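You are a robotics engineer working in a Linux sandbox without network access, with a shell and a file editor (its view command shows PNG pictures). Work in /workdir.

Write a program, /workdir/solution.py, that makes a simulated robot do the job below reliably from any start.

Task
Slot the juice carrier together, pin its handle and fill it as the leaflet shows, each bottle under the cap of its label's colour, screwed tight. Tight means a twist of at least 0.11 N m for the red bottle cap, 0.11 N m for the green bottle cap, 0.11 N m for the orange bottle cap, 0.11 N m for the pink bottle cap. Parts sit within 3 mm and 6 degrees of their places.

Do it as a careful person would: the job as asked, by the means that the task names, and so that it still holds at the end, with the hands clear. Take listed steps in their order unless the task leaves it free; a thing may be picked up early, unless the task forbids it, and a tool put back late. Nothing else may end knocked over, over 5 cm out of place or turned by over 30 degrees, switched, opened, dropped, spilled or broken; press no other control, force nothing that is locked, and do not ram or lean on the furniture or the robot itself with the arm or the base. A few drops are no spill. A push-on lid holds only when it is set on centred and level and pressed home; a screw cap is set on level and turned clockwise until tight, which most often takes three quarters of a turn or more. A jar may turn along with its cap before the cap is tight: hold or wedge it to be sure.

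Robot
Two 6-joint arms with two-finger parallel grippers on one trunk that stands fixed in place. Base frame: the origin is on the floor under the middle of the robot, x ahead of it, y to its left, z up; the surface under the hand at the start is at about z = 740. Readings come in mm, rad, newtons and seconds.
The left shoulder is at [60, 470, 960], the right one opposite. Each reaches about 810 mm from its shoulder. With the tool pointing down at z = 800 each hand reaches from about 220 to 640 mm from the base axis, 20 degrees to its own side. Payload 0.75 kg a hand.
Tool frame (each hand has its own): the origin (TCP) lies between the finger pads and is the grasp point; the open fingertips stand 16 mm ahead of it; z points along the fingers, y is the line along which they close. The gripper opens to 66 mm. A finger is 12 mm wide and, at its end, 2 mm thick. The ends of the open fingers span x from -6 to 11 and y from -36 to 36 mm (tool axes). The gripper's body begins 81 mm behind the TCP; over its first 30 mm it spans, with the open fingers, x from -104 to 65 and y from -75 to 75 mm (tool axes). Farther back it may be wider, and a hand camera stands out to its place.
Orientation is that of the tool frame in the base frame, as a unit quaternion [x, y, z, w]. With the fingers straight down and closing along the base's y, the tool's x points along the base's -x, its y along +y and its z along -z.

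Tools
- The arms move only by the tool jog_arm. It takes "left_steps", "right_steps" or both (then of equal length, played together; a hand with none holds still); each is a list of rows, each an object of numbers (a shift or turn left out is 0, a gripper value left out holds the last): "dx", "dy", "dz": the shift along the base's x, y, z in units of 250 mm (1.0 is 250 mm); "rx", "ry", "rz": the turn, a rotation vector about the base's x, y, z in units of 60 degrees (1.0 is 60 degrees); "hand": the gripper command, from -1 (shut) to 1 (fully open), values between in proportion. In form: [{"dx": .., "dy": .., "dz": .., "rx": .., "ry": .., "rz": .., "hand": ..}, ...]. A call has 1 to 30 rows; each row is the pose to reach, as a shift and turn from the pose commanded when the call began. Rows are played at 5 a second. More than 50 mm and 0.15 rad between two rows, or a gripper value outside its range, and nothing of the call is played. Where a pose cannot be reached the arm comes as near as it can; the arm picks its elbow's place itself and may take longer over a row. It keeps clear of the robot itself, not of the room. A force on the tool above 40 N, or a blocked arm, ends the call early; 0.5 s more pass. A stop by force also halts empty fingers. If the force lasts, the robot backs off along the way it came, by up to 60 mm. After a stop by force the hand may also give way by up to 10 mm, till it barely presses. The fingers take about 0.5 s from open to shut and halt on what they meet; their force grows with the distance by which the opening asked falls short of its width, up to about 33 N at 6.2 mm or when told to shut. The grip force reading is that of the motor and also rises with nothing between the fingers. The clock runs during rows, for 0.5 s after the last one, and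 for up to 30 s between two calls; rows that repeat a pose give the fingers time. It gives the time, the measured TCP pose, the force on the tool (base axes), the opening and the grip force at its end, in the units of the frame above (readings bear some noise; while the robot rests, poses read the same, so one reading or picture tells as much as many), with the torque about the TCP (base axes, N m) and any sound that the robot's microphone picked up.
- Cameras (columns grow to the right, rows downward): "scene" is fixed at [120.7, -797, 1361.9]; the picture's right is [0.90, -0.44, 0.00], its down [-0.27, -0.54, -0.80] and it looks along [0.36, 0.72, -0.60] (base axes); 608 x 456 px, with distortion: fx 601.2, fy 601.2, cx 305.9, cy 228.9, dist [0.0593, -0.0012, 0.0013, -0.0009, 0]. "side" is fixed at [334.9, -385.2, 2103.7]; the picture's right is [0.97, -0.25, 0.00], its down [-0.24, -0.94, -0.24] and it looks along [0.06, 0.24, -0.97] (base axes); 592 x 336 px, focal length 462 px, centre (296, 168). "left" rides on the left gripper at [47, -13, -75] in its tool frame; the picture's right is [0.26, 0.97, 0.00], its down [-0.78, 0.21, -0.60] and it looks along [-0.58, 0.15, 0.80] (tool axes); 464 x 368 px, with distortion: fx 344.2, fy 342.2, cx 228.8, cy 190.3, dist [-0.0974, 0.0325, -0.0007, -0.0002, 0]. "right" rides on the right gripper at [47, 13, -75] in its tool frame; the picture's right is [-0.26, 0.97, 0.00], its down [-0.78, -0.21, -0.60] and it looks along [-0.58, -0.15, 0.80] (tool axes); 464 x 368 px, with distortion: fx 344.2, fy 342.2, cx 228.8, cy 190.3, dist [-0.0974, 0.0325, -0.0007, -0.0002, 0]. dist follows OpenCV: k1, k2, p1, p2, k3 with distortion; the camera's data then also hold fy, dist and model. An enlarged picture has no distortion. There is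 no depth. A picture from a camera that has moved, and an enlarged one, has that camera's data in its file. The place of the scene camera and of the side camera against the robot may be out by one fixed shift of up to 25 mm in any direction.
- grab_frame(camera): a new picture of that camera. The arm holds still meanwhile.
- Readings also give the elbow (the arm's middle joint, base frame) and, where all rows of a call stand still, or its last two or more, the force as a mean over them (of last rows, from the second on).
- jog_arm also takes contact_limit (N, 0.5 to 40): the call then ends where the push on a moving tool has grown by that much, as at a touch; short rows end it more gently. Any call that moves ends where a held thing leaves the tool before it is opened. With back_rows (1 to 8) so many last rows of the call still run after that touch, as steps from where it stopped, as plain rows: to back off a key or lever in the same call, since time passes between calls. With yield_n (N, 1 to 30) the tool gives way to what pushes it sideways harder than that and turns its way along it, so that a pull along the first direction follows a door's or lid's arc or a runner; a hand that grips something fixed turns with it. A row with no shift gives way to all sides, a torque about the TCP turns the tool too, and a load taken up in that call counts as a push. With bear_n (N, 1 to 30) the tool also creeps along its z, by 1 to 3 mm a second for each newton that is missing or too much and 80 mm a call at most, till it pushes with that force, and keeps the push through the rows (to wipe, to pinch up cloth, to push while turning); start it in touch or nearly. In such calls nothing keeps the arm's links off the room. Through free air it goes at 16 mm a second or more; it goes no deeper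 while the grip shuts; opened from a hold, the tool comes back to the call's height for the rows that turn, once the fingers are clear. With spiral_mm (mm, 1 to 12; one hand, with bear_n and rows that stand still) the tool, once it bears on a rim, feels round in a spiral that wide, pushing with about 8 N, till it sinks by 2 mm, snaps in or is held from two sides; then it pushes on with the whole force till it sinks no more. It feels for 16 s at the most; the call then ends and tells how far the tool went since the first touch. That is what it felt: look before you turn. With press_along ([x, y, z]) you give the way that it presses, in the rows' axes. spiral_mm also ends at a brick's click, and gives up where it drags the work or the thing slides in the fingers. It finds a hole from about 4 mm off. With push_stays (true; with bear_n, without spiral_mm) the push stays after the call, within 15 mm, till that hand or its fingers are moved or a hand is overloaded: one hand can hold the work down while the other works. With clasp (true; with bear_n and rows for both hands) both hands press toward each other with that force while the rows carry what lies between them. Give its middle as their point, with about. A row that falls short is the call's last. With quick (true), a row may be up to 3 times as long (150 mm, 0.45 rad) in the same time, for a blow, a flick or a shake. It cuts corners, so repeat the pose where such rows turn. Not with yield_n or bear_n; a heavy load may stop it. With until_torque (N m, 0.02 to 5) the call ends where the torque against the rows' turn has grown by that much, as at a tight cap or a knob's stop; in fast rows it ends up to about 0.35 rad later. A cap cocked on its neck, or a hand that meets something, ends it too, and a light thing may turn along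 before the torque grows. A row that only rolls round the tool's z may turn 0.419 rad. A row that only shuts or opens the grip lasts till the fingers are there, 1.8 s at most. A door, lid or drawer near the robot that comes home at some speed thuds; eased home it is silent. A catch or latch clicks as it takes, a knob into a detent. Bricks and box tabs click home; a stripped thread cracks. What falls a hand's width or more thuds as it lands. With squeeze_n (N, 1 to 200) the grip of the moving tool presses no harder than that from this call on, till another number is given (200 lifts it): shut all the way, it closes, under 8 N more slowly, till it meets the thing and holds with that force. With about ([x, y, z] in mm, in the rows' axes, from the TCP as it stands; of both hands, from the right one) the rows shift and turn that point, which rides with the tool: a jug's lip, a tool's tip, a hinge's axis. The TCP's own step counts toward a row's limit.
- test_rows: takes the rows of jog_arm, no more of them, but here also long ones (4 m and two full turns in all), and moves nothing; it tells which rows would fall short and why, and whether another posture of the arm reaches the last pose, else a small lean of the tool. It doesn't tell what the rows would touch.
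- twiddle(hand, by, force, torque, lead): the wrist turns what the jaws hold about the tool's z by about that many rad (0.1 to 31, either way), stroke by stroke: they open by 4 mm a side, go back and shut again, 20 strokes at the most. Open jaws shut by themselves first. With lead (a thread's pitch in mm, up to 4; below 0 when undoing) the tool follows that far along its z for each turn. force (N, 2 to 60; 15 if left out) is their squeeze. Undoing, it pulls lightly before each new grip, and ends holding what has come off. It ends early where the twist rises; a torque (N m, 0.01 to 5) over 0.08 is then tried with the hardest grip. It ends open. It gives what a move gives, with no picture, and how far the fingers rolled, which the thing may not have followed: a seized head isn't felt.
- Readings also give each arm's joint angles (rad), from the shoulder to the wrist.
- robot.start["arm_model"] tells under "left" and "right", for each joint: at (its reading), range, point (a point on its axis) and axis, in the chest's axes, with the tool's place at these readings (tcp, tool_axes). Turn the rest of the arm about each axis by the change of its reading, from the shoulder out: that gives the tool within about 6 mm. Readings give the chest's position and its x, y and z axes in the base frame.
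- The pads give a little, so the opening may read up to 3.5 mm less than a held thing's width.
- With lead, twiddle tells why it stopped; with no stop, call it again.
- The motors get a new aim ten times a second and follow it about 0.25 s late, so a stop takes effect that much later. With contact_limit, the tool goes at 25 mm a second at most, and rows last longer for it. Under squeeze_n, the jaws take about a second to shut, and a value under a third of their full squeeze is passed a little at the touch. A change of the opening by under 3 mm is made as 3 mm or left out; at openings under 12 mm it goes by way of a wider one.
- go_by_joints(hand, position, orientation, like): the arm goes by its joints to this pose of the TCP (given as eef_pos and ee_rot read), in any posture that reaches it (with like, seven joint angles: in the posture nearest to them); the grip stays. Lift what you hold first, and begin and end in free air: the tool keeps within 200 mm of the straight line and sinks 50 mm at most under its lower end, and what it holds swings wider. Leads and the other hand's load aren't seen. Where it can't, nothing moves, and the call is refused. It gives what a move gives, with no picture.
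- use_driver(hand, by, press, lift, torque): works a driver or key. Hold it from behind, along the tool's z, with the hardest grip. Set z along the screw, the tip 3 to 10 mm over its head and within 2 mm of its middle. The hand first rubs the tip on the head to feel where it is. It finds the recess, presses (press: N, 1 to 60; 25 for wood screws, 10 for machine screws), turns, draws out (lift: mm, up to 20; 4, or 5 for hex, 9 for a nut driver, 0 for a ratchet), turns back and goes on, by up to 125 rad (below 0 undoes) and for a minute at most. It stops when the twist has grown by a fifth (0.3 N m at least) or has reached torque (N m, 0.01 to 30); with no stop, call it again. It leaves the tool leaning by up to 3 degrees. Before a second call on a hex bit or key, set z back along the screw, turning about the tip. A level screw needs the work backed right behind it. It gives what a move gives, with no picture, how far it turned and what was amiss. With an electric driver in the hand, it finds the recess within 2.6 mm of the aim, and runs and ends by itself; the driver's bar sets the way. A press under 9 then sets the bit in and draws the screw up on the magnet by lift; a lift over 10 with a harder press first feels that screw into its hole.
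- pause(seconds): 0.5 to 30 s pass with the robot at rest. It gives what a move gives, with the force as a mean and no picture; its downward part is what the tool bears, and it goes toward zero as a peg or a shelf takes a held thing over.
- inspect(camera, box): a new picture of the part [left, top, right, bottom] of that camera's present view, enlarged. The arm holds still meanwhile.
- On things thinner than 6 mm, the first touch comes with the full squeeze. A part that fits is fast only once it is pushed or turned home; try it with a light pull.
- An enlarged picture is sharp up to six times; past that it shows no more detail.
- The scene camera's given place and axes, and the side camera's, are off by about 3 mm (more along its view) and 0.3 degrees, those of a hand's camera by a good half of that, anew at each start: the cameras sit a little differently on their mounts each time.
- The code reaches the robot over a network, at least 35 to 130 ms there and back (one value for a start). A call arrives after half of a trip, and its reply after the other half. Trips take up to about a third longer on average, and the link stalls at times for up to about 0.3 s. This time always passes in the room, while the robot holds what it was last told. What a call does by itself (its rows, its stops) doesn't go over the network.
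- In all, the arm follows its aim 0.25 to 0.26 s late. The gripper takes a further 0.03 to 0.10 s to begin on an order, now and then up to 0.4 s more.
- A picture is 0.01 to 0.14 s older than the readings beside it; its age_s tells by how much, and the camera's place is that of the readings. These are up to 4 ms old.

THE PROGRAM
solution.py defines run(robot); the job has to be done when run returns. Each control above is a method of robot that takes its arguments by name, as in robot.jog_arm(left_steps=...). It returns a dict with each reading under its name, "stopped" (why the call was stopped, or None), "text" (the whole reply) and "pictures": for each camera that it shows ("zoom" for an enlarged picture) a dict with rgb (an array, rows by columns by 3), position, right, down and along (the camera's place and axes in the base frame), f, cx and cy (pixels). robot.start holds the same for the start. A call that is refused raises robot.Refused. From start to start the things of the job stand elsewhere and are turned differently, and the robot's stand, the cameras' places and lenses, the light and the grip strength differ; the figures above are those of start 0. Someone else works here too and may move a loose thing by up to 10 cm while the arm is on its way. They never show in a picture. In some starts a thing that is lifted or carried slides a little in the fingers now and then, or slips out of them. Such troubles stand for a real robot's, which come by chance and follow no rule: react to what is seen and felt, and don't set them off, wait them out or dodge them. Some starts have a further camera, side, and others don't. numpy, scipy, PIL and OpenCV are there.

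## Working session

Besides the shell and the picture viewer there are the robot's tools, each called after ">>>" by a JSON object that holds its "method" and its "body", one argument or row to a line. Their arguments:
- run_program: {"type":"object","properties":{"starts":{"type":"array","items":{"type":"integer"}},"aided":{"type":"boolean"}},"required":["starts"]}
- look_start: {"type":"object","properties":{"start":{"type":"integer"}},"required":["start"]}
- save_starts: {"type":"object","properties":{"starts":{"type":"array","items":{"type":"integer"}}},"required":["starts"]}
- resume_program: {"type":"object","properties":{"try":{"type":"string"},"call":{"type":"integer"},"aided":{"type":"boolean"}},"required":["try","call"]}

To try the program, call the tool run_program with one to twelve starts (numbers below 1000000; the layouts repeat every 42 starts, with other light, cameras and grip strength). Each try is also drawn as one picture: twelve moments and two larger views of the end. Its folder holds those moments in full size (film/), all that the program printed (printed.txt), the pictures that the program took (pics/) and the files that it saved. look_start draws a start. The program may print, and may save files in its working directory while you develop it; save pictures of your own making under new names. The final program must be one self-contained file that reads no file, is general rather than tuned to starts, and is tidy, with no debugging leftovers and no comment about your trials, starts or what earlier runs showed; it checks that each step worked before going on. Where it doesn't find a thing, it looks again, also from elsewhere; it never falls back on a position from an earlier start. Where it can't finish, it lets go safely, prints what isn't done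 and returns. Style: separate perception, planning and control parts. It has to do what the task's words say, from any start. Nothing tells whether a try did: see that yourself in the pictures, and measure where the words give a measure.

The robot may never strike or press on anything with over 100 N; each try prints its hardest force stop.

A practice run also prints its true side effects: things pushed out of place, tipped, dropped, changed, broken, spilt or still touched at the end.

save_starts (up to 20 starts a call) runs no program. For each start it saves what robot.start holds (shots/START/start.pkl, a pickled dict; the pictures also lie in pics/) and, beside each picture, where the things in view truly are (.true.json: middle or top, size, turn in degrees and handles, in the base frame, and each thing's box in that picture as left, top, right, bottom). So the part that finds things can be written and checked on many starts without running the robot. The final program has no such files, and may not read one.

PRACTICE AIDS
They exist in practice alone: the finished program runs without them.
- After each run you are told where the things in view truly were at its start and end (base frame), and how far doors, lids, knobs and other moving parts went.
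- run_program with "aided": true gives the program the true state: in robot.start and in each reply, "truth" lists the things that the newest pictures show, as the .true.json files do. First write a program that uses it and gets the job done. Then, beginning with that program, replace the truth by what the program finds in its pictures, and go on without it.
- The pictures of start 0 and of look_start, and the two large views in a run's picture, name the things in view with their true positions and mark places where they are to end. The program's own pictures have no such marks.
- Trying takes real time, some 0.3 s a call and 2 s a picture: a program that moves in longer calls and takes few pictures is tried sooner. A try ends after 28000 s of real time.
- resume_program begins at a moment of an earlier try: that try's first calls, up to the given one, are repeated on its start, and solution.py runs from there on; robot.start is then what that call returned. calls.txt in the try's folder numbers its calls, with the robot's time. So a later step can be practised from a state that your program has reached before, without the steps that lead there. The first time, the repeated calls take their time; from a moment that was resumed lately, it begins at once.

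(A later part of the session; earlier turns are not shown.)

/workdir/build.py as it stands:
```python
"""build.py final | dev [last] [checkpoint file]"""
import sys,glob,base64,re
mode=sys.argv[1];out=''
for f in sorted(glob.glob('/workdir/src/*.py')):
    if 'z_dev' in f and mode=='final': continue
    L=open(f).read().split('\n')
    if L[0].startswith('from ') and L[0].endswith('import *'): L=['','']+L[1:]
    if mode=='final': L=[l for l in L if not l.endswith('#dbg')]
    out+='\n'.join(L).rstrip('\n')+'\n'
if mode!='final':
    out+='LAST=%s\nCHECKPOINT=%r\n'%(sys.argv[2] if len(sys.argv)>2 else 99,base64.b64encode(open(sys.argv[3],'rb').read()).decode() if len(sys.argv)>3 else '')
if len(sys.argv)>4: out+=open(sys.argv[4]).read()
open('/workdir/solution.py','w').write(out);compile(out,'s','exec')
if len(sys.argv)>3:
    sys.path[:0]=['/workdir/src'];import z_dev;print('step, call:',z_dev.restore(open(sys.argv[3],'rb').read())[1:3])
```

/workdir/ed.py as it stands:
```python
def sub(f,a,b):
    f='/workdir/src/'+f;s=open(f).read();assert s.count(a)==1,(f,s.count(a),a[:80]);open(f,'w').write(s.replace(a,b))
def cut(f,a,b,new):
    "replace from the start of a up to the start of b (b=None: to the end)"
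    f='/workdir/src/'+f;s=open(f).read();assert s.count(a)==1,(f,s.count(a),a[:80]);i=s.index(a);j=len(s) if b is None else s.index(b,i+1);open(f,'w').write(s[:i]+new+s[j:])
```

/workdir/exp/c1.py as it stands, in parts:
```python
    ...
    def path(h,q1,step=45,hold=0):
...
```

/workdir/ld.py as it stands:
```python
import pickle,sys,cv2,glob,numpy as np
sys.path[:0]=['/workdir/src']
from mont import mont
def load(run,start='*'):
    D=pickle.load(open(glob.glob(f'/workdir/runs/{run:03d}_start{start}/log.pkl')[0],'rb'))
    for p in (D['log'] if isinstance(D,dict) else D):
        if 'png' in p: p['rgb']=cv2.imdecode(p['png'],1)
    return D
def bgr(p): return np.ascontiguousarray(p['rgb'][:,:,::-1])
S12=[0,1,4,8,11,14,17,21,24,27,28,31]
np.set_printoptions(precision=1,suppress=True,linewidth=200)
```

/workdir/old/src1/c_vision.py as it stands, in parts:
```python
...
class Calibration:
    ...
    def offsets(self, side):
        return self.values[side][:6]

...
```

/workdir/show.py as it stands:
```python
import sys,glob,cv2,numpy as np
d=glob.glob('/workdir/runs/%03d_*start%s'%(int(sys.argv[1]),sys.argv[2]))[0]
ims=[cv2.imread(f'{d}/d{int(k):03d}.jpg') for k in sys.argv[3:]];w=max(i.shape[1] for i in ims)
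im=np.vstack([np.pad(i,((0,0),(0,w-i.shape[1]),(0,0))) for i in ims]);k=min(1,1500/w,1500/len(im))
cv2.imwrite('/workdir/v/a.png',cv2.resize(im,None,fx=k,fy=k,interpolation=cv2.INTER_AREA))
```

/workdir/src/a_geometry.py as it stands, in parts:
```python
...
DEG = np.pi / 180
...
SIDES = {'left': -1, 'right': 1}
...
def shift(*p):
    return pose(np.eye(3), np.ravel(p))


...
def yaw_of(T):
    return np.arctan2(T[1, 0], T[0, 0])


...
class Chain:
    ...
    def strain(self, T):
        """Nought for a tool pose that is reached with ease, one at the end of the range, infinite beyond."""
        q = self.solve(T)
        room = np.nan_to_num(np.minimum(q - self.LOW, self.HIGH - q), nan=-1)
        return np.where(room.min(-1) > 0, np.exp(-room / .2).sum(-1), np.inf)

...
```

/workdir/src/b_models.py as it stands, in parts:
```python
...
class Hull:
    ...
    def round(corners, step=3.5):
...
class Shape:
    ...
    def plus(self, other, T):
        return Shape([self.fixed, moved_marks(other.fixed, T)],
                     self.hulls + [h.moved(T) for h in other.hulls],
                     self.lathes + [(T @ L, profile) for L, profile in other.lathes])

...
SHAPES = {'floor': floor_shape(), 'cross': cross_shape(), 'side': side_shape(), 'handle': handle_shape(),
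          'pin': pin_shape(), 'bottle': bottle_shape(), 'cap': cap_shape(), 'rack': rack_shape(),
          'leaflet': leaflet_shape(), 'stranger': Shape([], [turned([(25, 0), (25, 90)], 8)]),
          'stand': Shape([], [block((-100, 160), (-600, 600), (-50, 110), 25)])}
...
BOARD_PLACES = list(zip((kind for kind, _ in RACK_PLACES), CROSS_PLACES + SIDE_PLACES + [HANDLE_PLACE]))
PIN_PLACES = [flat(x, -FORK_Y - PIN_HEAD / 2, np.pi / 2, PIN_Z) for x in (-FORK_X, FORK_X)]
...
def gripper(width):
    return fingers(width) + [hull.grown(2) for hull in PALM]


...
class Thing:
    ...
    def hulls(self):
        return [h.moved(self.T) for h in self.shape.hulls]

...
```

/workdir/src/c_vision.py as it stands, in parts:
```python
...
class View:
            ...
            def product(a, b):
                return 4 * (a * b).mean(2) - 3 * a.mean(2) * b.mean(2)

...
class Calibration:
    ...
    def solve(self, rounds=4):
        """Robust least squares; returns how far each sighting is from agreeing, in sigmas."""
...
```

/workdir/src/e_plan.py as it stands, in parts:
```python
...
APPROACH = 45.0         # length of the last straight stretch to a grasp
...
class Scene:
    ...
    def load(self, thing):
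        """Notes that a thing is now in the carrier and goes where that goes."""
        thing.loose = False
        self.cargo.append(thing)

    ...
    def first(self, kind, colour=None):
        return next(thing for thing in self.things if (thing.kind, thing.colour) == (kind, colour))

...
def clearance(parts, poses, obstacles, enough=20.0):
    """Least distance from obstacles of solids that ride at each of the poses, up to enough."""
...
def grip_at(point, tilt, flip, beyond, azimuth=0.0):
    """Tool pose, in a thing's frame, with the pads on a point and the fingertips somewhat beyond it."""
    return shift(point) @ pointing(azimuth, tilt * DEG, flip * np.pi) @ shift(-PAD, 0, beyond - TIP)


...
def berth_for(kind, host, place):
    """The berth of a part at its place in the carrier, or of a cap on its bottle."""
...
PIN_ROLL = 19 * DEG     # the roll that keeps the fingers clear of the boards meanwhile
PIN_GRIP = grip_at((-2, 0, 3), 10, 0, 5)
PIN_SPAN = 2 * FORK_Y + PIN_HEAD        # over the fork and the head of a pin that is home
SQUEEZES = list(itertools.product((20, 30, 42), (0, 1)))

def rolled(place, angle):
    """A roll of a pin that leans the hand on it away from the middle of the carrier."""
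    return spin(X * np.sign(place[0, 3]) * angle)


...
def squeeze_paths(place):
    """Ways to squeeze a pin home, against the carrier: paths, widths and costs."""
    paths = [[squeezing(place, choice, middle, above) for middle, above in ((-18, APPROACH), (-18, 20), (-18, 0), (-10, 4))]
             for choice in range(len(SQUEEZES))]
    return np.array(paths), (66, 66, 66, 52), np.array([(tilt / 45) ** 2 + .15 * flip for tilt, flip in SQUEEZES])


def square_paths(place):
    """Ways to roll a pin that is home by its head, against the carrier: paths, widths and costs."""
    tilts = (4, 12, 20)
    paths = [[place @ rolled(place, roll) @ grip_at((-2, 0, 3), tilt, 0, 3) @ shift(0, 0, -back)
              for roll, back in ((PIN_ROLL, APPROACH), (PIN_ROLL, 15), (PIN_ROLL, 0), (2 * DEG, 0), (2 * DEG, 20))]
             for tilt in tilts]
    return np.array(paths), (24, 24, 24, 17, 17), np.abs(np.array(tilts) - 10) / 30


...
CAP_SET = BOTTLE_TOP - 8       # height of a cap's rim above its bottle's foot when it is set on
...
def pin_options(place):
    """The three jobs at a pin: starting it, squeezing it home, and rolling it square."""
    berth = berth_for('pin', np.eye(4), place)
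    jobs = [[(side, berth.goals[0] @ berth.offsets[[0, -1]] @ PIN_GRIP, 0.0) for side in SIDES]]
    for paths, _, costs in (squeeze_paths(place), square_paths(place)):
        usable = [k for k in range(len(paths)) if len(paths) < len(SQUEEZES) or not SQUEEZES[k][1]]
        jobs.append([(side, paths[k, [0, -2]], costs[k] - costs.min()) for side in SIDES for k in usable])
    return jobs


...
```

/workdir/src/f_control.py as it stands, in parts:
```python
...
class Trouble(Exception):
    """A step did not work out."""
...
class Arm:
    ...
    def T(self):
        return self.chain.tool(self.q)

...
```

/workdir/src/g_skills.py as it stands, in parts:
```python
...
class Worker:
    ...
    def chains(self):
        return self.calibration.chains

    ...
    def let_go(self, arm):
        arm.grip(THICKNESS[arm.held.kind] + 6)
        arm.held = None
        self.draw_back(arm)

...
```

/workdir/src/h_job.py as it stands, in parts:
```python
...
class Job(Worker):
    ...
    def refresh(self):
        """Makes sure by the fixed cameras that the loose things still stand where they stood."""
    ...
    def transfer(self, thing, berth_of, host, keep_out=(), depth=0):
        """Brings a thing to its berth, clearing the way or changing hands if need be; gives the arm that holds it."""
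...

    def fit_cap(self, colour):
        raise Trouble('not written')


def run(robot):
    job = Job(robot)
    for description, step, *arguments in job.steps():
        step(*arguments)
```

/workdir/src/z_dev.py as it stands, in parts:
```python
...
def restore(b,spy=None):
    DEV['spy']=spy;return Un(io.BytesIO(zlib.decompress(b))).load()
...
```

```bash
cd /workdir; cat > /tmp/a.py <<'E'
import sys;sys.path[:0]=['/workdir']
from dbg import *
from e_plan import *
sh=SHAPES['floor']
names=['floor','f','f','f','f']
for k,p in BOARD_PLACES: sh=sh.plus(SHAPES[k],p);names+=[k]*len(SHAPES[k].hulls)
pl=PIN_PLACES[1]
def show(T,w):
    out=[]
    for i,g in enumerate(gripper(w)):
        c=[clearance([g],T[None],[h])[0] for h in sh.hulls];out.append('%d:%s %.1f'%(i,names[np.argmin(c)],min(c)))
    return ' | '.join(out)
for tilt in (0,10,20):
  for roll,back,w in ((19,45,24),(19,0,24),(8,0,16),(4,0,16),(1,0,16),(1,0,20),(1,20,20)):
    print(tilt,roll,back,show(pl@rolled(pl,roll*DEG)@grip_at((-2,0,3),tilt,0,3)@shift(0,0,-back),w))
P,w,c=squeeze_paths(pl)
for i in range(6):
  for k in (2,3): print(SQUEEZES[i],show(P[i,k],w[k]))
E
python /tmp/a.py
```

```text
0 19 45 0:handle 14.4 | 1:handle 7.7 | 2:floor 20.0 | 3:floor 20.0 | 4:floor 20.0 | 5:floor 20.0
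0 19 0 0:f 3.5 | 1:handle -2.9 | 2:handle -2.2 | 3:floor 20.0 | 4:floor 20.0 | 5:floor 20.0
0 8 0 0:f 0.7 | 1:handle -2.9 | 2:handle -4.7 | 3:floor 20.0 | 4:floor 20.0 | 5:floor 20.0
0 4 0 0:f 0.7 | 1:handle -2.9 | 2:handle -4.7 | 3:floor 20.0 | 4:handle 15.9 | 5:floor 20.0
0 1 0 0:f 0.9 | 1:handle -2.9 | 2:handle -4.7 | 3:floor 20.0 | 4:handle 10.1 | 5:floor 20.0
0 1 0 0:f 1.1 | 1:handle -2.9 | 2:handle -4.7 | 3:floor 20.0 | 4:handle 10.1 | 5:floor 20.0
0 1 20 0:handle 5.8 | 1:handle -2.9 | 2:handle -9.9 | 3:floor 20.0 | 4:floor 20.0 | 5:floor 20.0
10 19 45 0:floor 20.0 | 1:handle 16.3 | 2:floor 20.0 | 3:floor 20.0 | 4:floor 20.0 | 5:floor 20.0
10 19 0 0:f 4.3 | 1:handle 2.4 | 2:handle 9.7 | 3:floor 20.0 | 4:floor 20.0 | 5:floor 20.0
10 8 0 0:f 2.7 | 1:side 1.5 | 2:handle 5.1 | 3:floor 20.0 | 4:floor 20.0 | 5:floor 20.0
10 4 0 0:f 3.2 | 1:side 0.6 | 2:handle 2.8 | 3:floor 20.0 | 4:handle 17.3 | 5:floor 20.0
10 1 0 0:f 3.3 | 1:side 0.0 | 2:handle 1.8 | 3:handle 15.0 | 4:handle 12.4 | 5:floor 20.0
10 1 0 0:f 3.3 | 1:side 0.0 | 2:handle 1.8 | 3:handle 15.0 | 4:handle 12.4 | 5:floor 20.0
10 1 20 0:f 9.0 | 1:side 5.4 | 2:handle 7.2 | 3:floor 20.0 | 4:floor 20.0 | 5:floor 20.0
20 19 45 0:floor 20.0 | 1:side 19.1 | 2:floor 20.0 | 3:floor 20.0 | 4:floor 20.0 | 5:floor 20.0
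20 19 0 0:f 5.3 | 1:side 1.5 | 2:floor 20.0 | 3:floor 20.0 | 4:floor 20.0 | 5:floor 20.0
20 8 0 0:f 5.3 | 1:side -2.1 | 2:handle 18.8 | 3:floor 20.0 | 4:floor 20.0 | 5:floor 20.0
20 4 0 0:f 5.3 | 1:side -4.9 | 2:handle 17.0 | 3:floor 20.0 | 4:floor 20.0 | 5:floor 20.0
20 1 0 0:f 5.3 | 1:side -7.0 | 2:handle 16.6 | 3:handle 18.0 | 4:handle 16.1 | 5:floor 20.0
20 1 0 0:f 5.3 | 1:side -7.1 | 2:handle 16.6 | 3:handle 18.0 | 4:handle 16.1 | 5:floor 20.0
20 1 20 0:f 12.1 | 1:side -0.4 | 2:floor 20.0 | 3:floor 20.0 | 4:floor 20.0 | 5:floor 20.0
(20, 0) 0:f 3.6 | 1:floor 13.1 | 2:floor 20.0 | 3:handle 8.8 | 4:floor 20.0 | 5:floor 20.0
(20, 0) 0:f 4.6 | 1:side 16.7 | 2:floor 20.0 | 3:handle 12.0 | 4:floor 20.0 | 5:floor 20.0
(20, 1) 0:floor 13.1 | 1:f 3.6 | 2:floor 20.0 | 3:floor 20.0 | 4:floor 20.0 | 5:handle -2.5
(20, 1) 0:side 16.7 | 1:f 4.6 | 2:floor 20.0 | 3:floor 20.0 | 4:floor 20.0 | 5:handle 0.7
(30, 0) 0:f 3.6 | 1:floor 12.2 | 2:floor 20.0 | 3:floor 20.0 | 4:floor 20.0 | 5:floor 20.0
(30, 0) 0:f 4.6 | 1:floor 15.7 | 2:floor 20.0 | 3:floor 20.0 | 4:floor 20.0 | 5:floor 20.0
(30, 1) 0:floor 12.2 | 1:f 3.6 | 2:floor 20.0 | 3:floor 20.0 | 4:floor 20.0 | 5:handle 14.7
(30, 1) 0:floor 15.7 | 1:f 4.6 | 2:floor 20.0 | 3:floor 20.0 | 4:floor 20.0 | 5:floor 20.0
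(42, 0) 0:f 3.6 | 1:floor 11.2 | 2:floor 20.0 | 3:floor 20.0 | 4:floor 20.0 | 5:floor 20.0
(42, 0) 0:f 4.6 | 1:floor 14.2 | 2:floor 20.0 | 3:floor 20.0 | 4:floor 20.0 | 5:floor 20.0
(42, 1) 0:floor 11.2 | 1:f 3.6 | 2:floor 20.0 | 3:floor 20.0 | 4:floor 20.0 | 5:floor 20.0
(42, 1) 0:floor 14.2 | 1:f 4.6 | 2:floor 20.0 | 3:floor 20.0 | 4:floor 20.0 | 5:floor 20.0
```

```bash
cd /workdir; cat >> /tmp/a.py <<'E'
print()
for pl in PIN_PLACES:
  P,w,c=square_paths(pl)
  for k in range(5): print(show(P[1,k],w[k]))
E
python /tmp/a.py | tail -10
```

```text
0:handle 18.4 | 1:floor 20.0 | 2:floor 20.0 | 3:floor 20.0 | 4:floor 20.0 | 5:floor 20.0
0:f 8.4 | 1:f 8.0 | 2:handle 17.8 | 3:floor 20.0 | 4:floor 20.0 | 5:floor 20.0
0:side 2.7 | 1:f 4.6 | 2:handle 12.5 | 3:floor 20.0 | 4:floor 20.0 | 5:floor 20.0
0:side -1.2 | 1:f 3.7 | 2:handle 4.5 | 3:handle 17.8 | 4:handle 14.6 | 5:floor 20.0
0:side 4.2 | 1:f 9.4 | 2:handle 10.8 | 3:floor 20.0 | 4:floor 20.0 | 5:floor 20.0
0:floor 20.0 | 1:handle 18.4 | 2:floor 20.0 | 3:floor 20.0 | 4:floor 20.0 | 5:floor 20.0
0:f 8.0 | 1:f 8.4 | 2:handle 17.8 | 3:floor 20.0 | 4:floor 20.0 | 5:floor 20.0
0:f 4.6 | 1:side 2.7 | 2:handle 12.5 | 3:floor 20.0 | 4:floor 20.0 | 5:floor 20.0
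0:f 3.7 | 1:side -1.2 | 2:handle 4.5 | 3:handle 17.8 | 4:handle 14.6 | 5:floor 20.0
0:f 9.4 | 1:side 4.2 | 2:handle 10.8 | 3:floor 20.0 | 4:floor 20.0 | 5:floor 20.0
```

```bash
cd /workdir; cat > /tmp/e1.py <<'E'
import sys;sys.path[:0]=['/workdir']
from ed import *
cut('e_plan.py','def square_paths(','# -----','''def square_paths(place):
    """The way to roll a pin that is home by its head, against the carrier: paths, widths and costs."""
    path = [place @ rolled(place, roll) @ grip_at((-2, 0, 3), 10, 0, 3) @ shift(0, 0, -back)
            for roll, back in ((PIN_ROLL, APPROACH), (PIN_ROLL, 15), (PIN_ROLL, 0), (2 * DEG, 0), (2 * DEG, 20))]
    return np.array([path]), (24, 24, 24, 17, 17), np.zeros(1)


''')
sub('e_plan.py',"SQUEEZES = list(itertools.product((20, 30, 42), (0, 1)))","SQUEEZES = [(20, 0), (30, 0), (42, 0), (30, 1), (42, 1)]       # tilt and flip of the tool")
sub('e_plan.py',"""        usable = [k for k in range(len(paths)) if len(paths) < len(SQUEEZES) or not SQUEEZES[k][1]]
        jobs.append([(side, paths[k, [0, -2]], costs[k] - costs.min()) for side in SIDES for k in usable])
""","""        jobs.append([(side, path[[0, -2]], cost - costs.min()) for side in SIDES for path, cost in zip(paths, costs)])
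""")
sub('h_job.py',"""    def fit_cap(self, colour):
        raise Trouble('not written')
""","""    def fit_cap(self, colour):
        bottle, cap = self.scene.first('bottle', colour), self.scene.first('cap', colour)
        if cap not in self.scene.cargo:
            self.refresh()
            arm = self.transfer(cap, lambda: berth_for('cap', bottle.T, shift(0, 0, CAP_SET)), bottle)
            self.scene.load(cap)
            self.let_go(arm)
        raise Trouble('not written')
""")
E
python /tmp/e1.py; python t5.py 11; python build.py dev 99
```

```text
11 from [370.3  48.8] -92 sites 492 [20, 20, 20, 20, 20, 20, 2, 10, 2, 2, 10, 2] 0.7s to [311.6  60. ] -152 7.5 l0.8/t0n13[] 1.4s
    l0.7/t0s-26o22-0.0 l0.7/t0s-26o22-0.0 l0.6/t0s-26o22-0.0 l2.3/t30s-32o22-12.0 l3.4/t25s-32o12-12.0 l0.3/t0s0o22-0.0 l1.7/t10s-3o32-0 <l0.9:0> <l2.1:0> l1.7/t10s-3o26-0 <l0.9:0> <l2.1:0> 2.2s
    then [ 311.6 -100. ] -137 4.0 r2.0/t15n19[red bottle]
    r0.5/t12s-0o42-0.0 r0.6/t12s-0o42-0.0 r0.6/t12s-0o42-0.0 l0.9/t20s-1o42-0.0 r1.9/t20s-1o46-0.0 r2.4/t28w45 r2.3/t28s-1o46-0.0 r2.6/t22w40 r1.6/t12s-1o46-0.0 l2.5/t28w45 r1.5/t12s-1o46-0.0 r2.7/t22w35 5.0s
```

>>> {"method": "run_program", "body": {
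  "starts": [0,11,21]
}}

```text
start 0: the program ran to its end; ended at 574 s after 469 calls; force stops 0; side effects: ca pin1 is still touched; picture: runs/016_start0/film.png
truly, at the start (base frame, mm): carrier floor middle [427.0, -112.0, 762.0], turned -86.0 degrees; cross board middle [348.0, 137.0, 775.0], turned -93.0 degrees; cross board middle [382.0, 135.0, 775.0], turned -93.0 degrees; cross board middle [416.0, 134.0, 775.0], turned -93.0 degrees; side board middle [450.0, 132.0, 770.0], turned -93.0 degrees; side board middle [484.0, 130.0, 770.0], turned -93.0 degrees; handle board middle [518.0, 129.0, 814.0], turned -93.0 degrees; locking pin middle [284.0, 150.0, 748.0], turned 75.0 degrees; locking pin middle [274.0, 37.0, 748.0], turned 81.0 degrees; pomegranate juice bottle middle [376.0, -278.0, 788.0], turned -139.0 degrees; apple juice bottle middle [569.0, -172.0, 788.0], turned -121.0 degrees; orange juice bottle middle [645.0, -298.0, 788.0], turned 25.0 degrees; raspberry juice bottle middle [543.0, -253.0, 788.0], turned -7.0 degrees; red bottle cap middle [309.0, -254.0, 747.0], turned 153.0 degrees; green bottle cap middle [612.0, -416.0, 747.0], turned 26.0 degrees; orange bottle cap middle [253.0, -120.0, 747.0], turned 63.0 degrees
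truly, at the end (base frame, mm): carrier floor middle [350.0, -103.0, 762.0], turned -73.0 degrees; cross board middle [335.0, -53.0, 778.0], turned -163.0 degrees; cross board middle [350.0, -103.0, 778.0], turned -163.0 degrees; cross board middle [366.0, -152.0, 778.0], turned -163.0 degrees; side board middle [300.0, -118.0, 782.0], turned -73.0 degrees; side board middle [399.0, -87.0, 782.0], turned -73.0 degrees; handle board middle [350.0, -103.0, 826.0], turned -73.0 degrees; locking pin middle [283.0, -35.0, 771.0], turned -74.0 degrees; locking pin middle [274.0, 37.0, 748.0], turned 81.0 degrees; pomegranate juice bottle middle [376.0, -278.0, 788.0], turned -139.0 degrees; apple juice bottle middle [569.0, -172.0, 788.0], turned -121.0 degrees; orange juice bottle middle [645.0, -298.0, 788.0], turned 25.0 degrees; raspberry juice bottle middle [543.0, -253.0, 788.0], turned -7.0 degrees; red bottle cap middle [309.0, -254.0, 747.0], turned 153.0 degrees; green bottle cap middle [612.0, -416.0, 747.0], turned 26.0 degrees; orange bottle cap middle [253.0, -120.0, 747.0], turned 63.0 degrees
.2 -0.0] sd [0.1 0.1 0.2]
   adv 13.92 13.74 [-0.1 0.8 -0.5 | -0.1 -0.2 -0.4]
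   adv 10.92 12.76 [-0.1 1.1 -0.8 | -0.1 -0.3 -0.2]
   adv 7.92 11.67 [-0.0 1.5 -0.0 | 0.2 0.1 0.4]
   adv 2.92 9.63 [0.2 -1.1 1.0 | 0.2 0.3 0.2]
#37 c427 load pin left+scene+side m0.89/73 [-0.1 -0.1 0.2 | 0.0 -0.4 0.4] sd [0.3 0.2 0.4] m0.95/1490 [1.0 1.2 0.5 | 0.1 0.2 -0.8] sd [0.1 0.1 0.2]
pin off [-12.2  -0.8  -1.1]
#38 c432 load pin left+scene+side m0.90/82 [0.1 -0.1 -0.1 | 0.1 0.3 0.2] sd [0.2 0.2 0.3] m0.95/1541 [0.2 0.1 0.3 | 0.1 0.2 0.0] sd [0.1 0.1 0.2]
   adv 14.39 13.24 [0.0 -0.6 0.2 | -0.1 -0.2 -0.2]
   adv 11.39 12.89 [0.1 -1.2 0.5 | 0.1 -0.1 -0.3]
   adv 8.39 12.96 [0.1 -1.1 0.7 | 0.1 -0.0 -0.2]
#39 c439 load pin left+scene+side m0.94/79 [-0.1 -0.0 0.2 | 0.1 -0.0 0.0] sd [0.2 0.2 0.3] m0.94/1506 [-0.1 -0.0 0.6 | 0.1 0.2 -0.0] sd [0.1 0.1 0.2]
pin off [-13.1  -1.2  -0.8]
#40 c444 load pin left+scene+side m0.89/85 [0.1 0.0 -0.1 | 0.2 0.4 -0.0] sd [0.2 0.2 0.3] m0.95/1543 [0.3 -0.0 0.4 | 0.1 0.2 0.0] sd [0.1 0.1 0.2]
   adv 14.01 14.59 [0.1 1.4 0.3 | -0.2 0.0 -0.3]
   adv 11.01 12.19 [-0.1 0.2 -0.7 | -0.2 0.1 -0.3]
   adv 8.01 12.08 [-0.1 -0.0 -0.7 | -0.2 0.2 0.0]
#41 c452 load pin left+scene+side m0.95/80 [-0.1 -0.0 0.2 | 0.1 -0.3 0.0] sd [0.2 0.2 0.3] m0.96/1512 [-0.3 0.1 0.5 | 0.1 0.2 -0.1] sd [0.1 0.1 0.2]
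pin off [-12.4  -0.2   0.7]
#42 c457 load pin left+scene+side m0.95/86 [0.0 -0.0 0.0 | 0.1 0.0 0.0] sd [0.2 0.2 0.3] m0.95/1544 [0.0 -0.0 0.6 | 0.1 0.2 0.0] sd [0.1 0.1 0.2]
   adv 15.63 15.91 [-0.4 -2.9 -2.1 | 0.2 -0.0 0.5]
   adv 12.63 13.36 [-0.5 -3.3 -2.6 | 0.2 -0.1 -0.2]
   adv 9.63 13.42 [-0.3 -2.5 -1.5 | 0.5 0.2 -0.3]
   adv 6.63 13.22 [-0.1 -2.0 -0.5 | 0.5 0.3 0.2]
#43 c468 load pin left+scene+side m0.90/80 [-0.0 0.0 -0.0 | 0.1 0.0 0.0] sd [0.2 0.2 0.3] m0.97/1512 [-0.0 0.2 0.6 | 0.1 0.2 -0.0] sd [0.1 0.1 0.2]
pin off [-13.5  -2.    0.4]
Traceback (most recent call last):
  File "solution.py", line 2540, in run
    try: step(*arguments)
         ~~~~^^^^^^^^^^^^
  File "solution.py", line 2443, in fit_pin
    self.bring(pin, place)
    ~~~~~~~~~~^^^^^^^^^^^^
  File "solution.py", line 2400, in bring
    arm = self.transfer(part, lambda: berth_for(part.kind, carrier.T, place), carrier)
  File "solution.py", line 2340, in transfer
    self.put(plan, berth, host)
    ~~~~~~~~^^^^^^^^^^^^^^^^^^^
  File "solution.py", line 2062, in put
    raise Trouble(f'the {thing} does not go in')
<run_path>.Trouble: the pin does not go in
== end call 469 t 573.8 real 633

start 11: the program ran to its end; ended at 592 s after 421 calls; force stops 0; side effects: none; picture: runs/016_start11/film.png
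truly, at the start (base frame, mm): carrier floor middle [370.0, 49.0, 762.0], turned -92.0 degrees; cross board middle [328.0, 294.0, 775.0], turned -87.0 degrees; cross board middle [362.0, 296.0, 775.0], turned -87.0 degrees; cross board middle [396.0, 297.0, 775.0], turned -87.0 degrees; side board middle [430.0, 299.0, 770.0], turned -87.0 degrees; side board middle [464.0, 300.0, 770.0], turned -87.0 degrees; handle board middle [498.0, 302.0, 814.0], turned -87.0 degrees; locking pin middle [262.0, -114.0, 748.0], turned -131.0 degrees; locking pin middle [232.0, 134.0, 748.0], turned -92.0 degrees; pomegranate juice bottle middle [301.0, -178.0, 788.0], turned 109.0 degrees; apple juice bottle middle [512.0, 98.0, 788.0], turned -169.0 degrees; orange juice bottle middle [489.0, -219.0, 788.0], turned -115.0 degrees; raspberry juice bottle middle [396.0, -177.0, 788.0], turned -52.0 degrees; red bottle cap middle [447.0, -115.0, 747.0], turned -19.0 degrees; green bottle cap middle [520.0, -148.0, 747.0], turned -144.0 degrees; orange bottle cap middle [580.0, -142.0, 747.0], turned 58.0 degrees
truly, at the end (base frame, mm): carrier floor middle [317.0, 44.0, 762.0], turned -150.0 degrees; cross board middle [362.0, 69.0, 778.0], turned 120.0 degrees; cross board middle [317.0, 44.0, 778.0], turned 120.0 degrees; cross board middle [272.0, 18.0, 778.0], turned 120.0 degrees; side board middle [291.0, 88.0, 782.0], turned -150.0 degrees; side board middle [343.0, -2.0, 782.0], turned 30.0 degrees; handle board middle [317.0, 44.0, 826.0], turned 30.0 degrees; locking pin middle [385.0, 93.0, 771.0], turned -150.0 degrees; locking pin middle [232.0, 134.0, 748.0], turned -92.0 degrees; pomegranate juice bottle middle [301.0, -178.0, 788.0], turned 109.0 degrees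; apple juice bottle middle [512.0, 98.0, 788.0], turned -169.0 degrees; orange juice bottle middle [489.0, -219.0, 788.0], turned -115.0 degrees; raspberry juice bottle middle [396.0, -177.0, 788.0], turned -52.0 degrees; red bottle cap middle [447.0, -115.0, 747.0], turned -19.0 degrees; green bottle cap middle [520.0, -148.0, 747.0], turned -144.0 degrees; orange bottle cap middle [580.0, -142.0, 747.0], turned 58.0 degrees
.1 0.0 -0.0]
squeezed 45.90
squeezed 36.00 4.50
squeezed 37.10 3.00
squeezed 42.20 1.50
#35 c402 seat pin left m0.94/53 [0.3 -1.5 -0.4 | -2.2 -0.7 0.0] sd [0.2 0.4 1.2] m0.96/646 [1.8 0.0 0.4 | -0.1 -0.1 -0.1] sd [0.2 0.1 0.1]
MISFIT pin [0.1 0.2 -0.1 | -21.0 -0.8 0.2]
reach (2.07 left 0 [])
#36 c406 seat pin left+side m0.88/138 [-0.6 0.2 -0.1 | -0.7 -2.0 0.1] sd [0.2 0.1 0.4] m0.95/869 [-0.7 0.2 0.5 | 0.1 0.0 0.1] sd [0.1 0.2 0.2]
roll 21.74
close_in miss [0.5 0.2 -0.5 | -0.0 0.1 0.1]
width 15.00
#37 c419 seat pin left m0.90/69 [-0.7 -0.5 -1.1 | -0.4 -2.1 0.5] sd [0.5 0.1 1.2] m0.95/175 [0.4 -0.1 -0.2 | -0.3 0.1 -0.0] sd [0.1 0.3 0.3]
MISFIT pin [-0.8 -0.1 -1.1 | -0.5 -2.3 0.5]
== step 9 pushing pin 2 home call 419 t 590.9 real 622
plan pin None
Traceback (most recent call last):
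  File "solution.py", line 2540, in run
    try: step(*arguments)
         ~~~~^^^^^^^^^^^^
  File "solution.py", line 2443, in fit_pin
    self.bring(pin, place)
    ~~~~~~~~~~^^^^^^^^^^^^
  File "solution.py", line 2400, in bring
    arm = self.transfer(part, lambda: berth_for(part.kind, carrier.T, place), carrier)
  File "solution.py", line 2335, in transfer
    self.park(thing, takers, grip=berth.grips and berth.grips[0][0])
    ~~~~~~~~~^^^^^^^^^^^^^^^^^^^^^^^^^^^^^^^^^^^^^^^^^^^^^^^^^^^^^^^
  File "solution.py", line 2323, in park
    self.let_go(self.transfer(thing, berth, None, keep_out, depth + 1))
                ~~~~~~~~~~~~~^^^^^^^^^^^^^^^^^^^^^^^^^^^^^^^^^^^^^^^^^
  File "solution.py", line 2328, in transfer
    berth = berth_of()
  File "solution.py", line 2318, in berth
    found = plan_parking(self.scene, self.chains, thing, takers, keep_out, grip)
  File "solution.py", line 1275, in plan_parking
    strain = np.min([chains[side].strain(poses[:, None] @ useful).min(1) for side in takers], 0)
ValueError: zero-size array to reduction operation minimum which has no identity
== end call 421 t 590.9 real 624

start 21: the program ran to its end; ended at 665 s after 494 calls; force stops 0; side effects: none; picture: runs/016_start21/film.png
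truly, at the start (base frame, mm): carrier floor middle [393.0, -103.0, 762.0], turned -93.0 degrees; cross board middle [295.0, 147.0, 775.0], turned -93.0 degrees; cross board middle [329.0, 145.0, 775.0], turned -93.0 degrees; cross board middle [363.0, 144.0, 775.0], turned -93.0 degrees; side board middle [397.0, 142.0, 770.0], turned -93.0 degrees; side board middle [431.0, 141.0, 770.0], turned -93.0 degrees; handle board middle [465.0, 139.0, 814.0], turned -93.0 degrees; locking pin middle [381.0, -278.0, 748.0], turned 166.0 degrees; locking pin middle [488.0, -267.0, 748.0], turned 117.0 degrees; pomegranate juice bottle middle [322.0, -299.0, 788.0], turned 113.0 degrees; apple juice bottle middle [510.0, -127.0, 788.0], turned 99.0 degrees; orange juice bottle middle [593.0, -74.0, 788.0], turned -58.0 degrees; raspberry juice bottle middle [594.0, -157.0, 788.0], turned -146.0 degrees; red bottle cap middle [262.0, -3.0, 747.0], turned -23.0 degrees; green bottle cap middle [251.0, -221.0, 747.0], turned 54.0 degrees; orange bottle cap middle [487.0, -406.0, 747.0], turned -176.0 degrees
truly, at the end (base frame, mm): carrier floor middle [356.0, -117.0, 762.0], turned -83.0 degrees; cross board middle [350.0, -65.0, 778.0], turned -173.0 degrees; cross board middle [356.0, -117.0, 778.0], turned -173.0 degrees; cross board middle [362.0, -169.0, 778.0], turned -173.0 degrees; side board middle [305.0, -123.0, 782.0], turned -84.0 degrees; side board middle [408.0, -111.0, 782.0], turned -83.0 degrees; handle board middle [356.0, -117.0, 826.0], turned -83.0 degrees; locking pin middle [338.0, -34.0, 771.0], turned -84.0 degrees; locking pin middle [488.0, -267.0, 748.0], turned 117.0 degrees; pomegranate juice bottle middle [292.0, -363.0, 788.0],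 turned 112.0 degrees; apple juice bottle middle [510.0, -127.0, 788.0], turned 99.0 degrees; orange juice bottle middle [593.0, -74.0, 788.0], turned -58.0 degrees; raspberry juice bottle middle [594.0, -157.0, 788.0], turned -146.0 degrees; red bottle cap middle [262.0, -3.0, 747.0], turned -23.0 degrees; green bottle cap middle [251.0, -221.0, 747.0], turned 54.0 degrees; orange bottle cap middle [487.0, -406.0, 747.0], turned -176.0 degrees
0.3 -0.2] sd [0.2 0.1 0.2]
roll 21.24
close_in miss [0.8 0.1 -0.7 | -0.2 0.1 -0.4]
width 15.10
#43 c477 seat pin right m0.96/52 [-0.3 0.2 -1.0 | -5.5 -1.3 0.8] sd [0.6 0.3 1.1] m0.87/261 [0.0 0.2 0.3 | -0.0 0.1 -0.1] sd [0.2 0.2 0.2]
MISFIT pin [-0.7 0.2 -1.5 | -5.6 -1.4 0.9]
reach (2.08 right 0 [])
#44 c480 seat pin right m0.96/55 [1.3 -0.4 -0.9 | 1.8 -2.0 -0.7] sd [0.6 0.5 1.3] m0.91/337 [-0.0 0.2 0.7 | 0.0 -0.3 0.1] sd [0.2 0.1 0.2]
roll 3.48
close_in miss [0.1 -0.2 -0.1 | -0.2 0.0 0.1]
width 14.90
#45 c492 seat pin right m0.88/69 [-0.7 0.4 -1.5 | 0.7 -2.0 1.3] sd [0.5 0.2 1.1] m0.92/264 [0.0 -0.4 0.2 | -0.1 0.1 -0.0] sd [0.1 0.2 0.2]
MISFIT pin [-0.4 0.5 -1.9 | 0.6 -2.0 1.3]
== step 9 pushing pin 2 home call 492 t 664.2 real 690
plan pin None
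Traceback (most recent call last):
  File "solution.py", line 2540, in run
    try: step(*arguments)
         ~~~~^^^^^^^^^^^^
  File "solution.py", line 2443, in fit_pin
    self.bring(pin, place)
    ~~~~~~~~~~^^^^^^^^^^^^
  File "solution.py", line 2400, in bring
    arm = self.transfer(part, lambda: berth_for(part.kind, carrier.T, place), carrier)
  File "solution.py", line 2335, in transfer
    self.park(thing, takers, grip=berth.grips and berth.grips[0][0])
    ~~~~~~~~~^^^^^^^^^^^^^^^^^^^^^^^^^^^^^^^^^^^^^^^^^^^^^^^^^^^^^^^
  File "solution.py", line 2323, in park
    self.let_go(self.transfer(thing, berth, None, keep_out, depth + 1))
                ~~~~~~~~~~~~~^^^^^^^^^^^^^^^^^^^^^^^^^^^^^^^^^^^^^^^^^
  File "solution.py", line 2328, in transfer
    berth = berth_of()
  File "solution.py", line 2318, in berth
    found = plan_parking(self.scene, self.chains, thing, takers, keep_out, grip)
  File "solution.py", line 1275, in plan_parking
    strain = np.min([chains[side].strain(poses[:, None] @ useful).min(1) for side in takers], 0)
ValueError: zero-size array to reduction operation minimum which has no identity
== end call 494 t 664.2 real 692
```

```bash
cd /workdir; for s in 0 11 21; do echo "--- $s"; grep -E "^(site|drag|MISFIT|again|moved|squeez|span|pin off|   !|plan)" runs/016_start$s/printed.txt | cut -c1-150; done; cat > /tmp/a.py <<'E'
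import sys;sys.path[:0]=['/workdir']
from dbg import *
from z_dev import *
for s in (11,21):
    job=restore(open(f'/workdir/runs/016_start{s}/ck99.bin','rb').read())[0];sc=job.scene
    b=berth_for('pin',sc.carrier.T,PIN_PLACES[1]);tools=b.goals[0]@b.offsets@PIN_GRIP
    print(sc.carrier.T[:3,3],yaw_of(sc.carrier.T)/DEG)
    for h,c in job.chains.items(): print(h,c.strain(tools),np.round(c.solve(tools[[0,-1]]),2).tolist())
    for t in sc.things:
        c=clearance(gripper(16),tools,t.hulls())
        if c.min()<10: print(t,t.loose,c)
E
python /tmp/a.py
```

```text
--- 0
site [ 346.2 -100. ] -71.18 8.75 from [ 428.4 -110.3] -86.18
drag plan (right 0.67 11 [])
drag None [-0.9 0.4 0.1 | -0.0 0.0 0.4]
plan cross (left 1.54 0.00 22 0.00 [])
MISFIT cross [0.1 0.3 0.7 | 0.0 0.0 0.0]
plan cross (right 2.45 30.00 16 0.00 [])
MISFIT cross [0.1 -0.1 0.6 | -0.2 0.0 -0.2]
moved? orange cap ['scene']
plan cross (right 2.85 40.00 22 0.00 [])
MISFIT cross [-0.5 -0.2 0.4 | -0.2 -0.2 -0.3]
plan side (left 2.67 30.00 22 12.00 [])
MISFIT side [-0.3 -0.1 0.1 | -0.0 0.0 -0.1]
plan side (left 3.48 25.00 12 12.00 [])
MISFIT side [0.0 -0.4 0.0 | 0.0 -0.0 0.0]
plan handle (left 1.13 30.00 22 0.00 [])
MISFIT handle [0.7 -0.2 0.3 | 0.0 -0.1 0.1]
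plan pin (left 1.33 10.00 32 0 [])
again [np.float64(0.86), np.float64(0.95), np.float64(0.84), np.float64(0.96)] [-1.9 -0.3 2.8 | -0.0 1.8 -0.1]
pin off [-12.2  -0.8  -1.1]
pin off [-13.1  -1.2  -0.8]
pin off [-12.4  -0.2   0.7]
pin off [-13.5  -2.    0.4]
--- 11
site [311.8  44. ] -151.64 6.97 from [370.4  49. ] -91.64
drag plan (left 0.79 13 [])
drag None [-1.7 -0.2 1.1 | 0.3 0.2 -1.4]
plan cross (left 0.74 0.00 22 0.00 [])
MISFIT cross [-0.0 -0.0 0.5 | -0.0 -0.1 0.4]
plan cross (left 0.69 0.00 22 0.00 [])
MISFIT cross [0.4 -0.1 0.3 | -0.2 -0.1 0.3]
plan cross (left 0.60 0.00 22 0.00 [])
MISFIT cross [0.1 0.1 0.4 | -0.2 -0.3 -0.0]
plan side (left 2.27 30.00 22 12.00 [])
MISFIT side [-0.4 0.3 0.2 | 0.3 0.2 0.1]
plan side (left 3.61 25.00 12 12.00 [])
MISFIT side [0.4 -0.5 0.2 | -0.8 -0.2 0.0]
plan handle (left 0.37 0.00 22 0.00 [])
MISFIT handle [-0.1 -0.1 -0.4 | -0.1 0.2 -0.0]
plan pin (left 2.49 10.00 32 0 [])
pin off [ 0.5  0.4 -0.9]
MISFIT pin [-15.0 -0.4 -2.8 | -11.6 -4.8 -0.4]
span 57.60
squeezed 45.90
squeezed 36.00 4.50
squeezed 37.10 3.00
squeezed 42.20 1.50
MISFIT pin [0.1 0.2 -0.1 | -21.0 -0.8 0.2]
MISFIT pin [-0.8 -0.1 -1.1 | -0.5 -2.3 0.5]
plan pin None
--- 21
site [ 345.9 -116. ] -78.39 7.60 from [ 392.3 -102.5] -93.39
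drag plan (right 0.63 10 [])
drag None [3.1 -2.2 -0.5 | -0.1 0.2 1.5]
plan cross (right 1.63 20.00 22 0.00 [])
MISFIT cross [-0.0 0.2 0.4 | 0.1 -0.0 0.1]
plan cross (right 2.00 20.00 22 0.00 [])
MISFIT cross [-0.1 -0.0 0.2 | -0.1 -0.0 -0.1]
plan cross (right 2.15 30.00 22 0.00 [])
MISFIT cross [0.3 -0.1 0.0 | -0.1 0.0 -0.0]
plan side (left 2.60 30.00 22 12.00 [])
MISFIT side [0.0 -0.1 -0.1 | -0.1 0.2 -0.1]
plan side (left 3.71 25.00 12 12.00 [])
MISFIT side [-0.3 0.4 0.0 | 0.1 0.0 -0.0]
plan handle (left 1.14 30.00 22 0.00 [])
MISFIT handle [0.1 -0.1 -0.2 | -0.0 0.1 0.1]
plan pin None
plan pin (right 5.62 0.00 32 0 [red bottle])
plan red bottle (right 1.25 12.00 42 0 [])
again [np.float64(0.8), np.float64(0.87)] [1.1 0.1 2.0 | 0.9 -0.1 -0.0]
plan pin (right 1.60 0.00 32 0 [])
pin off [ 0.3  0.9 -0.7]
plan pin (right 1.16 10.00 32 0 [])
again [np.float64(0.87), np.float64(0.93), np.float64(0.87), np.float64(0.94)] [-0.2 0.1 0.4 | 0.1 -0.4 -0.2]
again [np.float64(0.82), np.float64(0.44), np.float64(0.72), np.float64(0.94)] [0.1 -0.1 0.0 | 0.1 0.3 -0.4]
pin off [-12.2  -0.1   2.9]
again [np.float64(0.75), np.float64(0.94), np.float64(0.72), np.float64(0.94)] [0.4 -0.1 -0.7 | -0.2 -0.4 -0.1]
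again [np.float64(0.78), np.float64(0.94), np.float64(0.87), np.float64(0.94)] [1.6 -0.3 -2.6 | -0.4 -4.6 0.4]
pin off [-0.5 -0.8 -3.5]
MISFIT pin [-19.7 1.2 1.2 | -20.9 0.0 -1.0]
span 58.64
squeezed 46.00
squeezed 42.20 4.50
MISFIT pin [0.1 0.7 1.2 | -15.3 -1.1 -0.3]
MISFIT pin [-0.7 0.2 -1.5 | -5.6 -1.4 0.9]
MISFIT pin [-0.4 0.5 -1.9 | 0.6 -2.0 1.3]
plan pin None
[316.9  42.9 740. ] -150.27113006620664
left [0.2 0.2 0.2 0.2] [[1.36, 0.62, 1.66, -0.5, 0.86, 0.59], [1.38, 0.57, 1.77, -0.52, 0.82, 0.64]]
right [0.6 0.6 0.6 0.6] [[1.4, 0.77, 1.36, -0.42, 0.95, 2.71], [1.43, 0.83, 1.25, -0.41, 1.01, 2.71]]
floor False [5.7 6.8 7.3 7.9]
stand False [ -7.4 -10.8 -14.  -17. ]
[ 355.  -116.9  740. ] -83.48926871637309
left [inf inf inf inf] [[1.23, nan, nan, nan, nan, nan], [1.26, nan, nan, nan, nan, nan]]
right [1.1 inf inf inf] [[0.66, 0.32, 2.27, 0.76, 0.28, -0.09], [0.7, 0.28, 2.34, 0.82, 0.24, -0.12]]
floor False [5.7 6.8 7.3 7.9]
```

```bash
cd /workdir; sed -n '/== step 8/,/#37/p' runs/016_start0/printed.txt | cut -c1-200; python show.py 16 0 36 41
```

```text
== step 8 pushing pin 1 home call 387 t 491.8 real 530
plan pin (left 1.33 10.00 32 0 [])
#34 c395 sight pin left+scene+side m0.89/192 [1.6 -0.4 -1.0 | 0.1 0.0 -0.7] sd [0.4 0.1 0.7] colour 1.00
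close_in miss [0.5 0.5 0.0 | -0.1 0.0 -0.1]
width 14.80
again [np.float64(0.86), np.float64(0.95), np.float64(0.84), np.float64(0.96)] [-1.9 -0.3 2.8 | -0.0 1.8 -0.1]
#35 c412 load pin left+scene+side m0.86/98 [-1.6 -0.3 2.6 | -0.2 1.3 -0.3] sd [0.2 0.2 0.3] m0.95/1516 [0.6 0.3 0.4 | 0.1 0.2 0.1] sd [0.1 0.1 0.2]
#36 c416 load pin left+scene+side m0.88/85 [0.1 -0.2 0.2 | 0.0 -1.0 0.2] sd [0.2 0.2 0.3] m0.95/1504 [0.1 0.1 0.2 | 0.1 0.2 -0.0] sd [0.1 0.1 0.2]
   adv 13.92 13.74 [-0.1 0.8 -0.5 | -0.1 -0.2 -0.4]
   adv 10.92 12.76 [-0.1 1.1 -0.8 | -0.1 -0.3 -0.2]
   adv 7.92 11.67 [-0.0 1.5 -0.0 | 0.2 0.1 0.4]
   adv 2.92 9.63 [0.2 -1.1 1.0 | 0.2 0.3 0.2]
#37 c427 load pin left+scene+side m0.89/73 [-0.1 -0.1 0.2 | 0.0 -0.4 0.4] sd [0.3 0.2 0.4] m0.95/1490 [1.0 1.2 0.5 | 0.1 0.2 -0.8] sd [0.1 0.1 0.2]
```

View /workdir/v/a.png

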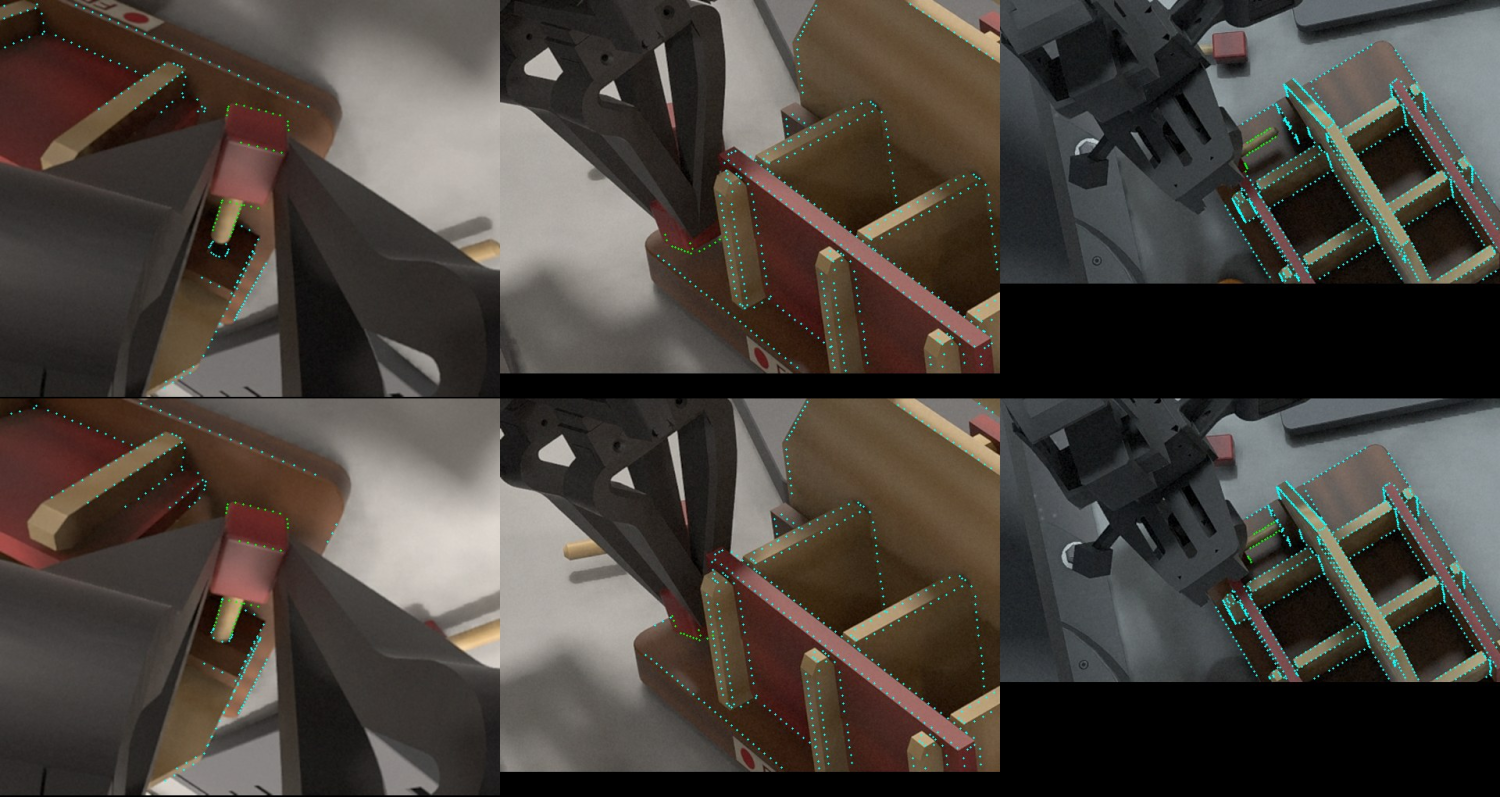

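```bash
cd /workdir; python - <<'E'
import cv2,numpy as np
d='runs/016_start0/'
def c(k,x,y,w=200,h=200): return cv2.resize(cv2.imread(d+'d%03d.jpg'%k)[y:y+h,x:x+w],None,fx=2.5,fy=2.5,interpolation=cv2.INTER_CUBIC)
g=lambda a:(255*(a/255)**.7).astype(np.uint8)
cv2.imwrite('v/a.png',g(np.vstack([np.hstack([c(34,210,60),c(35,210,125),c(36,210,140)]),np.hstack([c(41,210,140),c(35,780,150),c(35,1480,90)])])))
E
```

```text
(no output)
```

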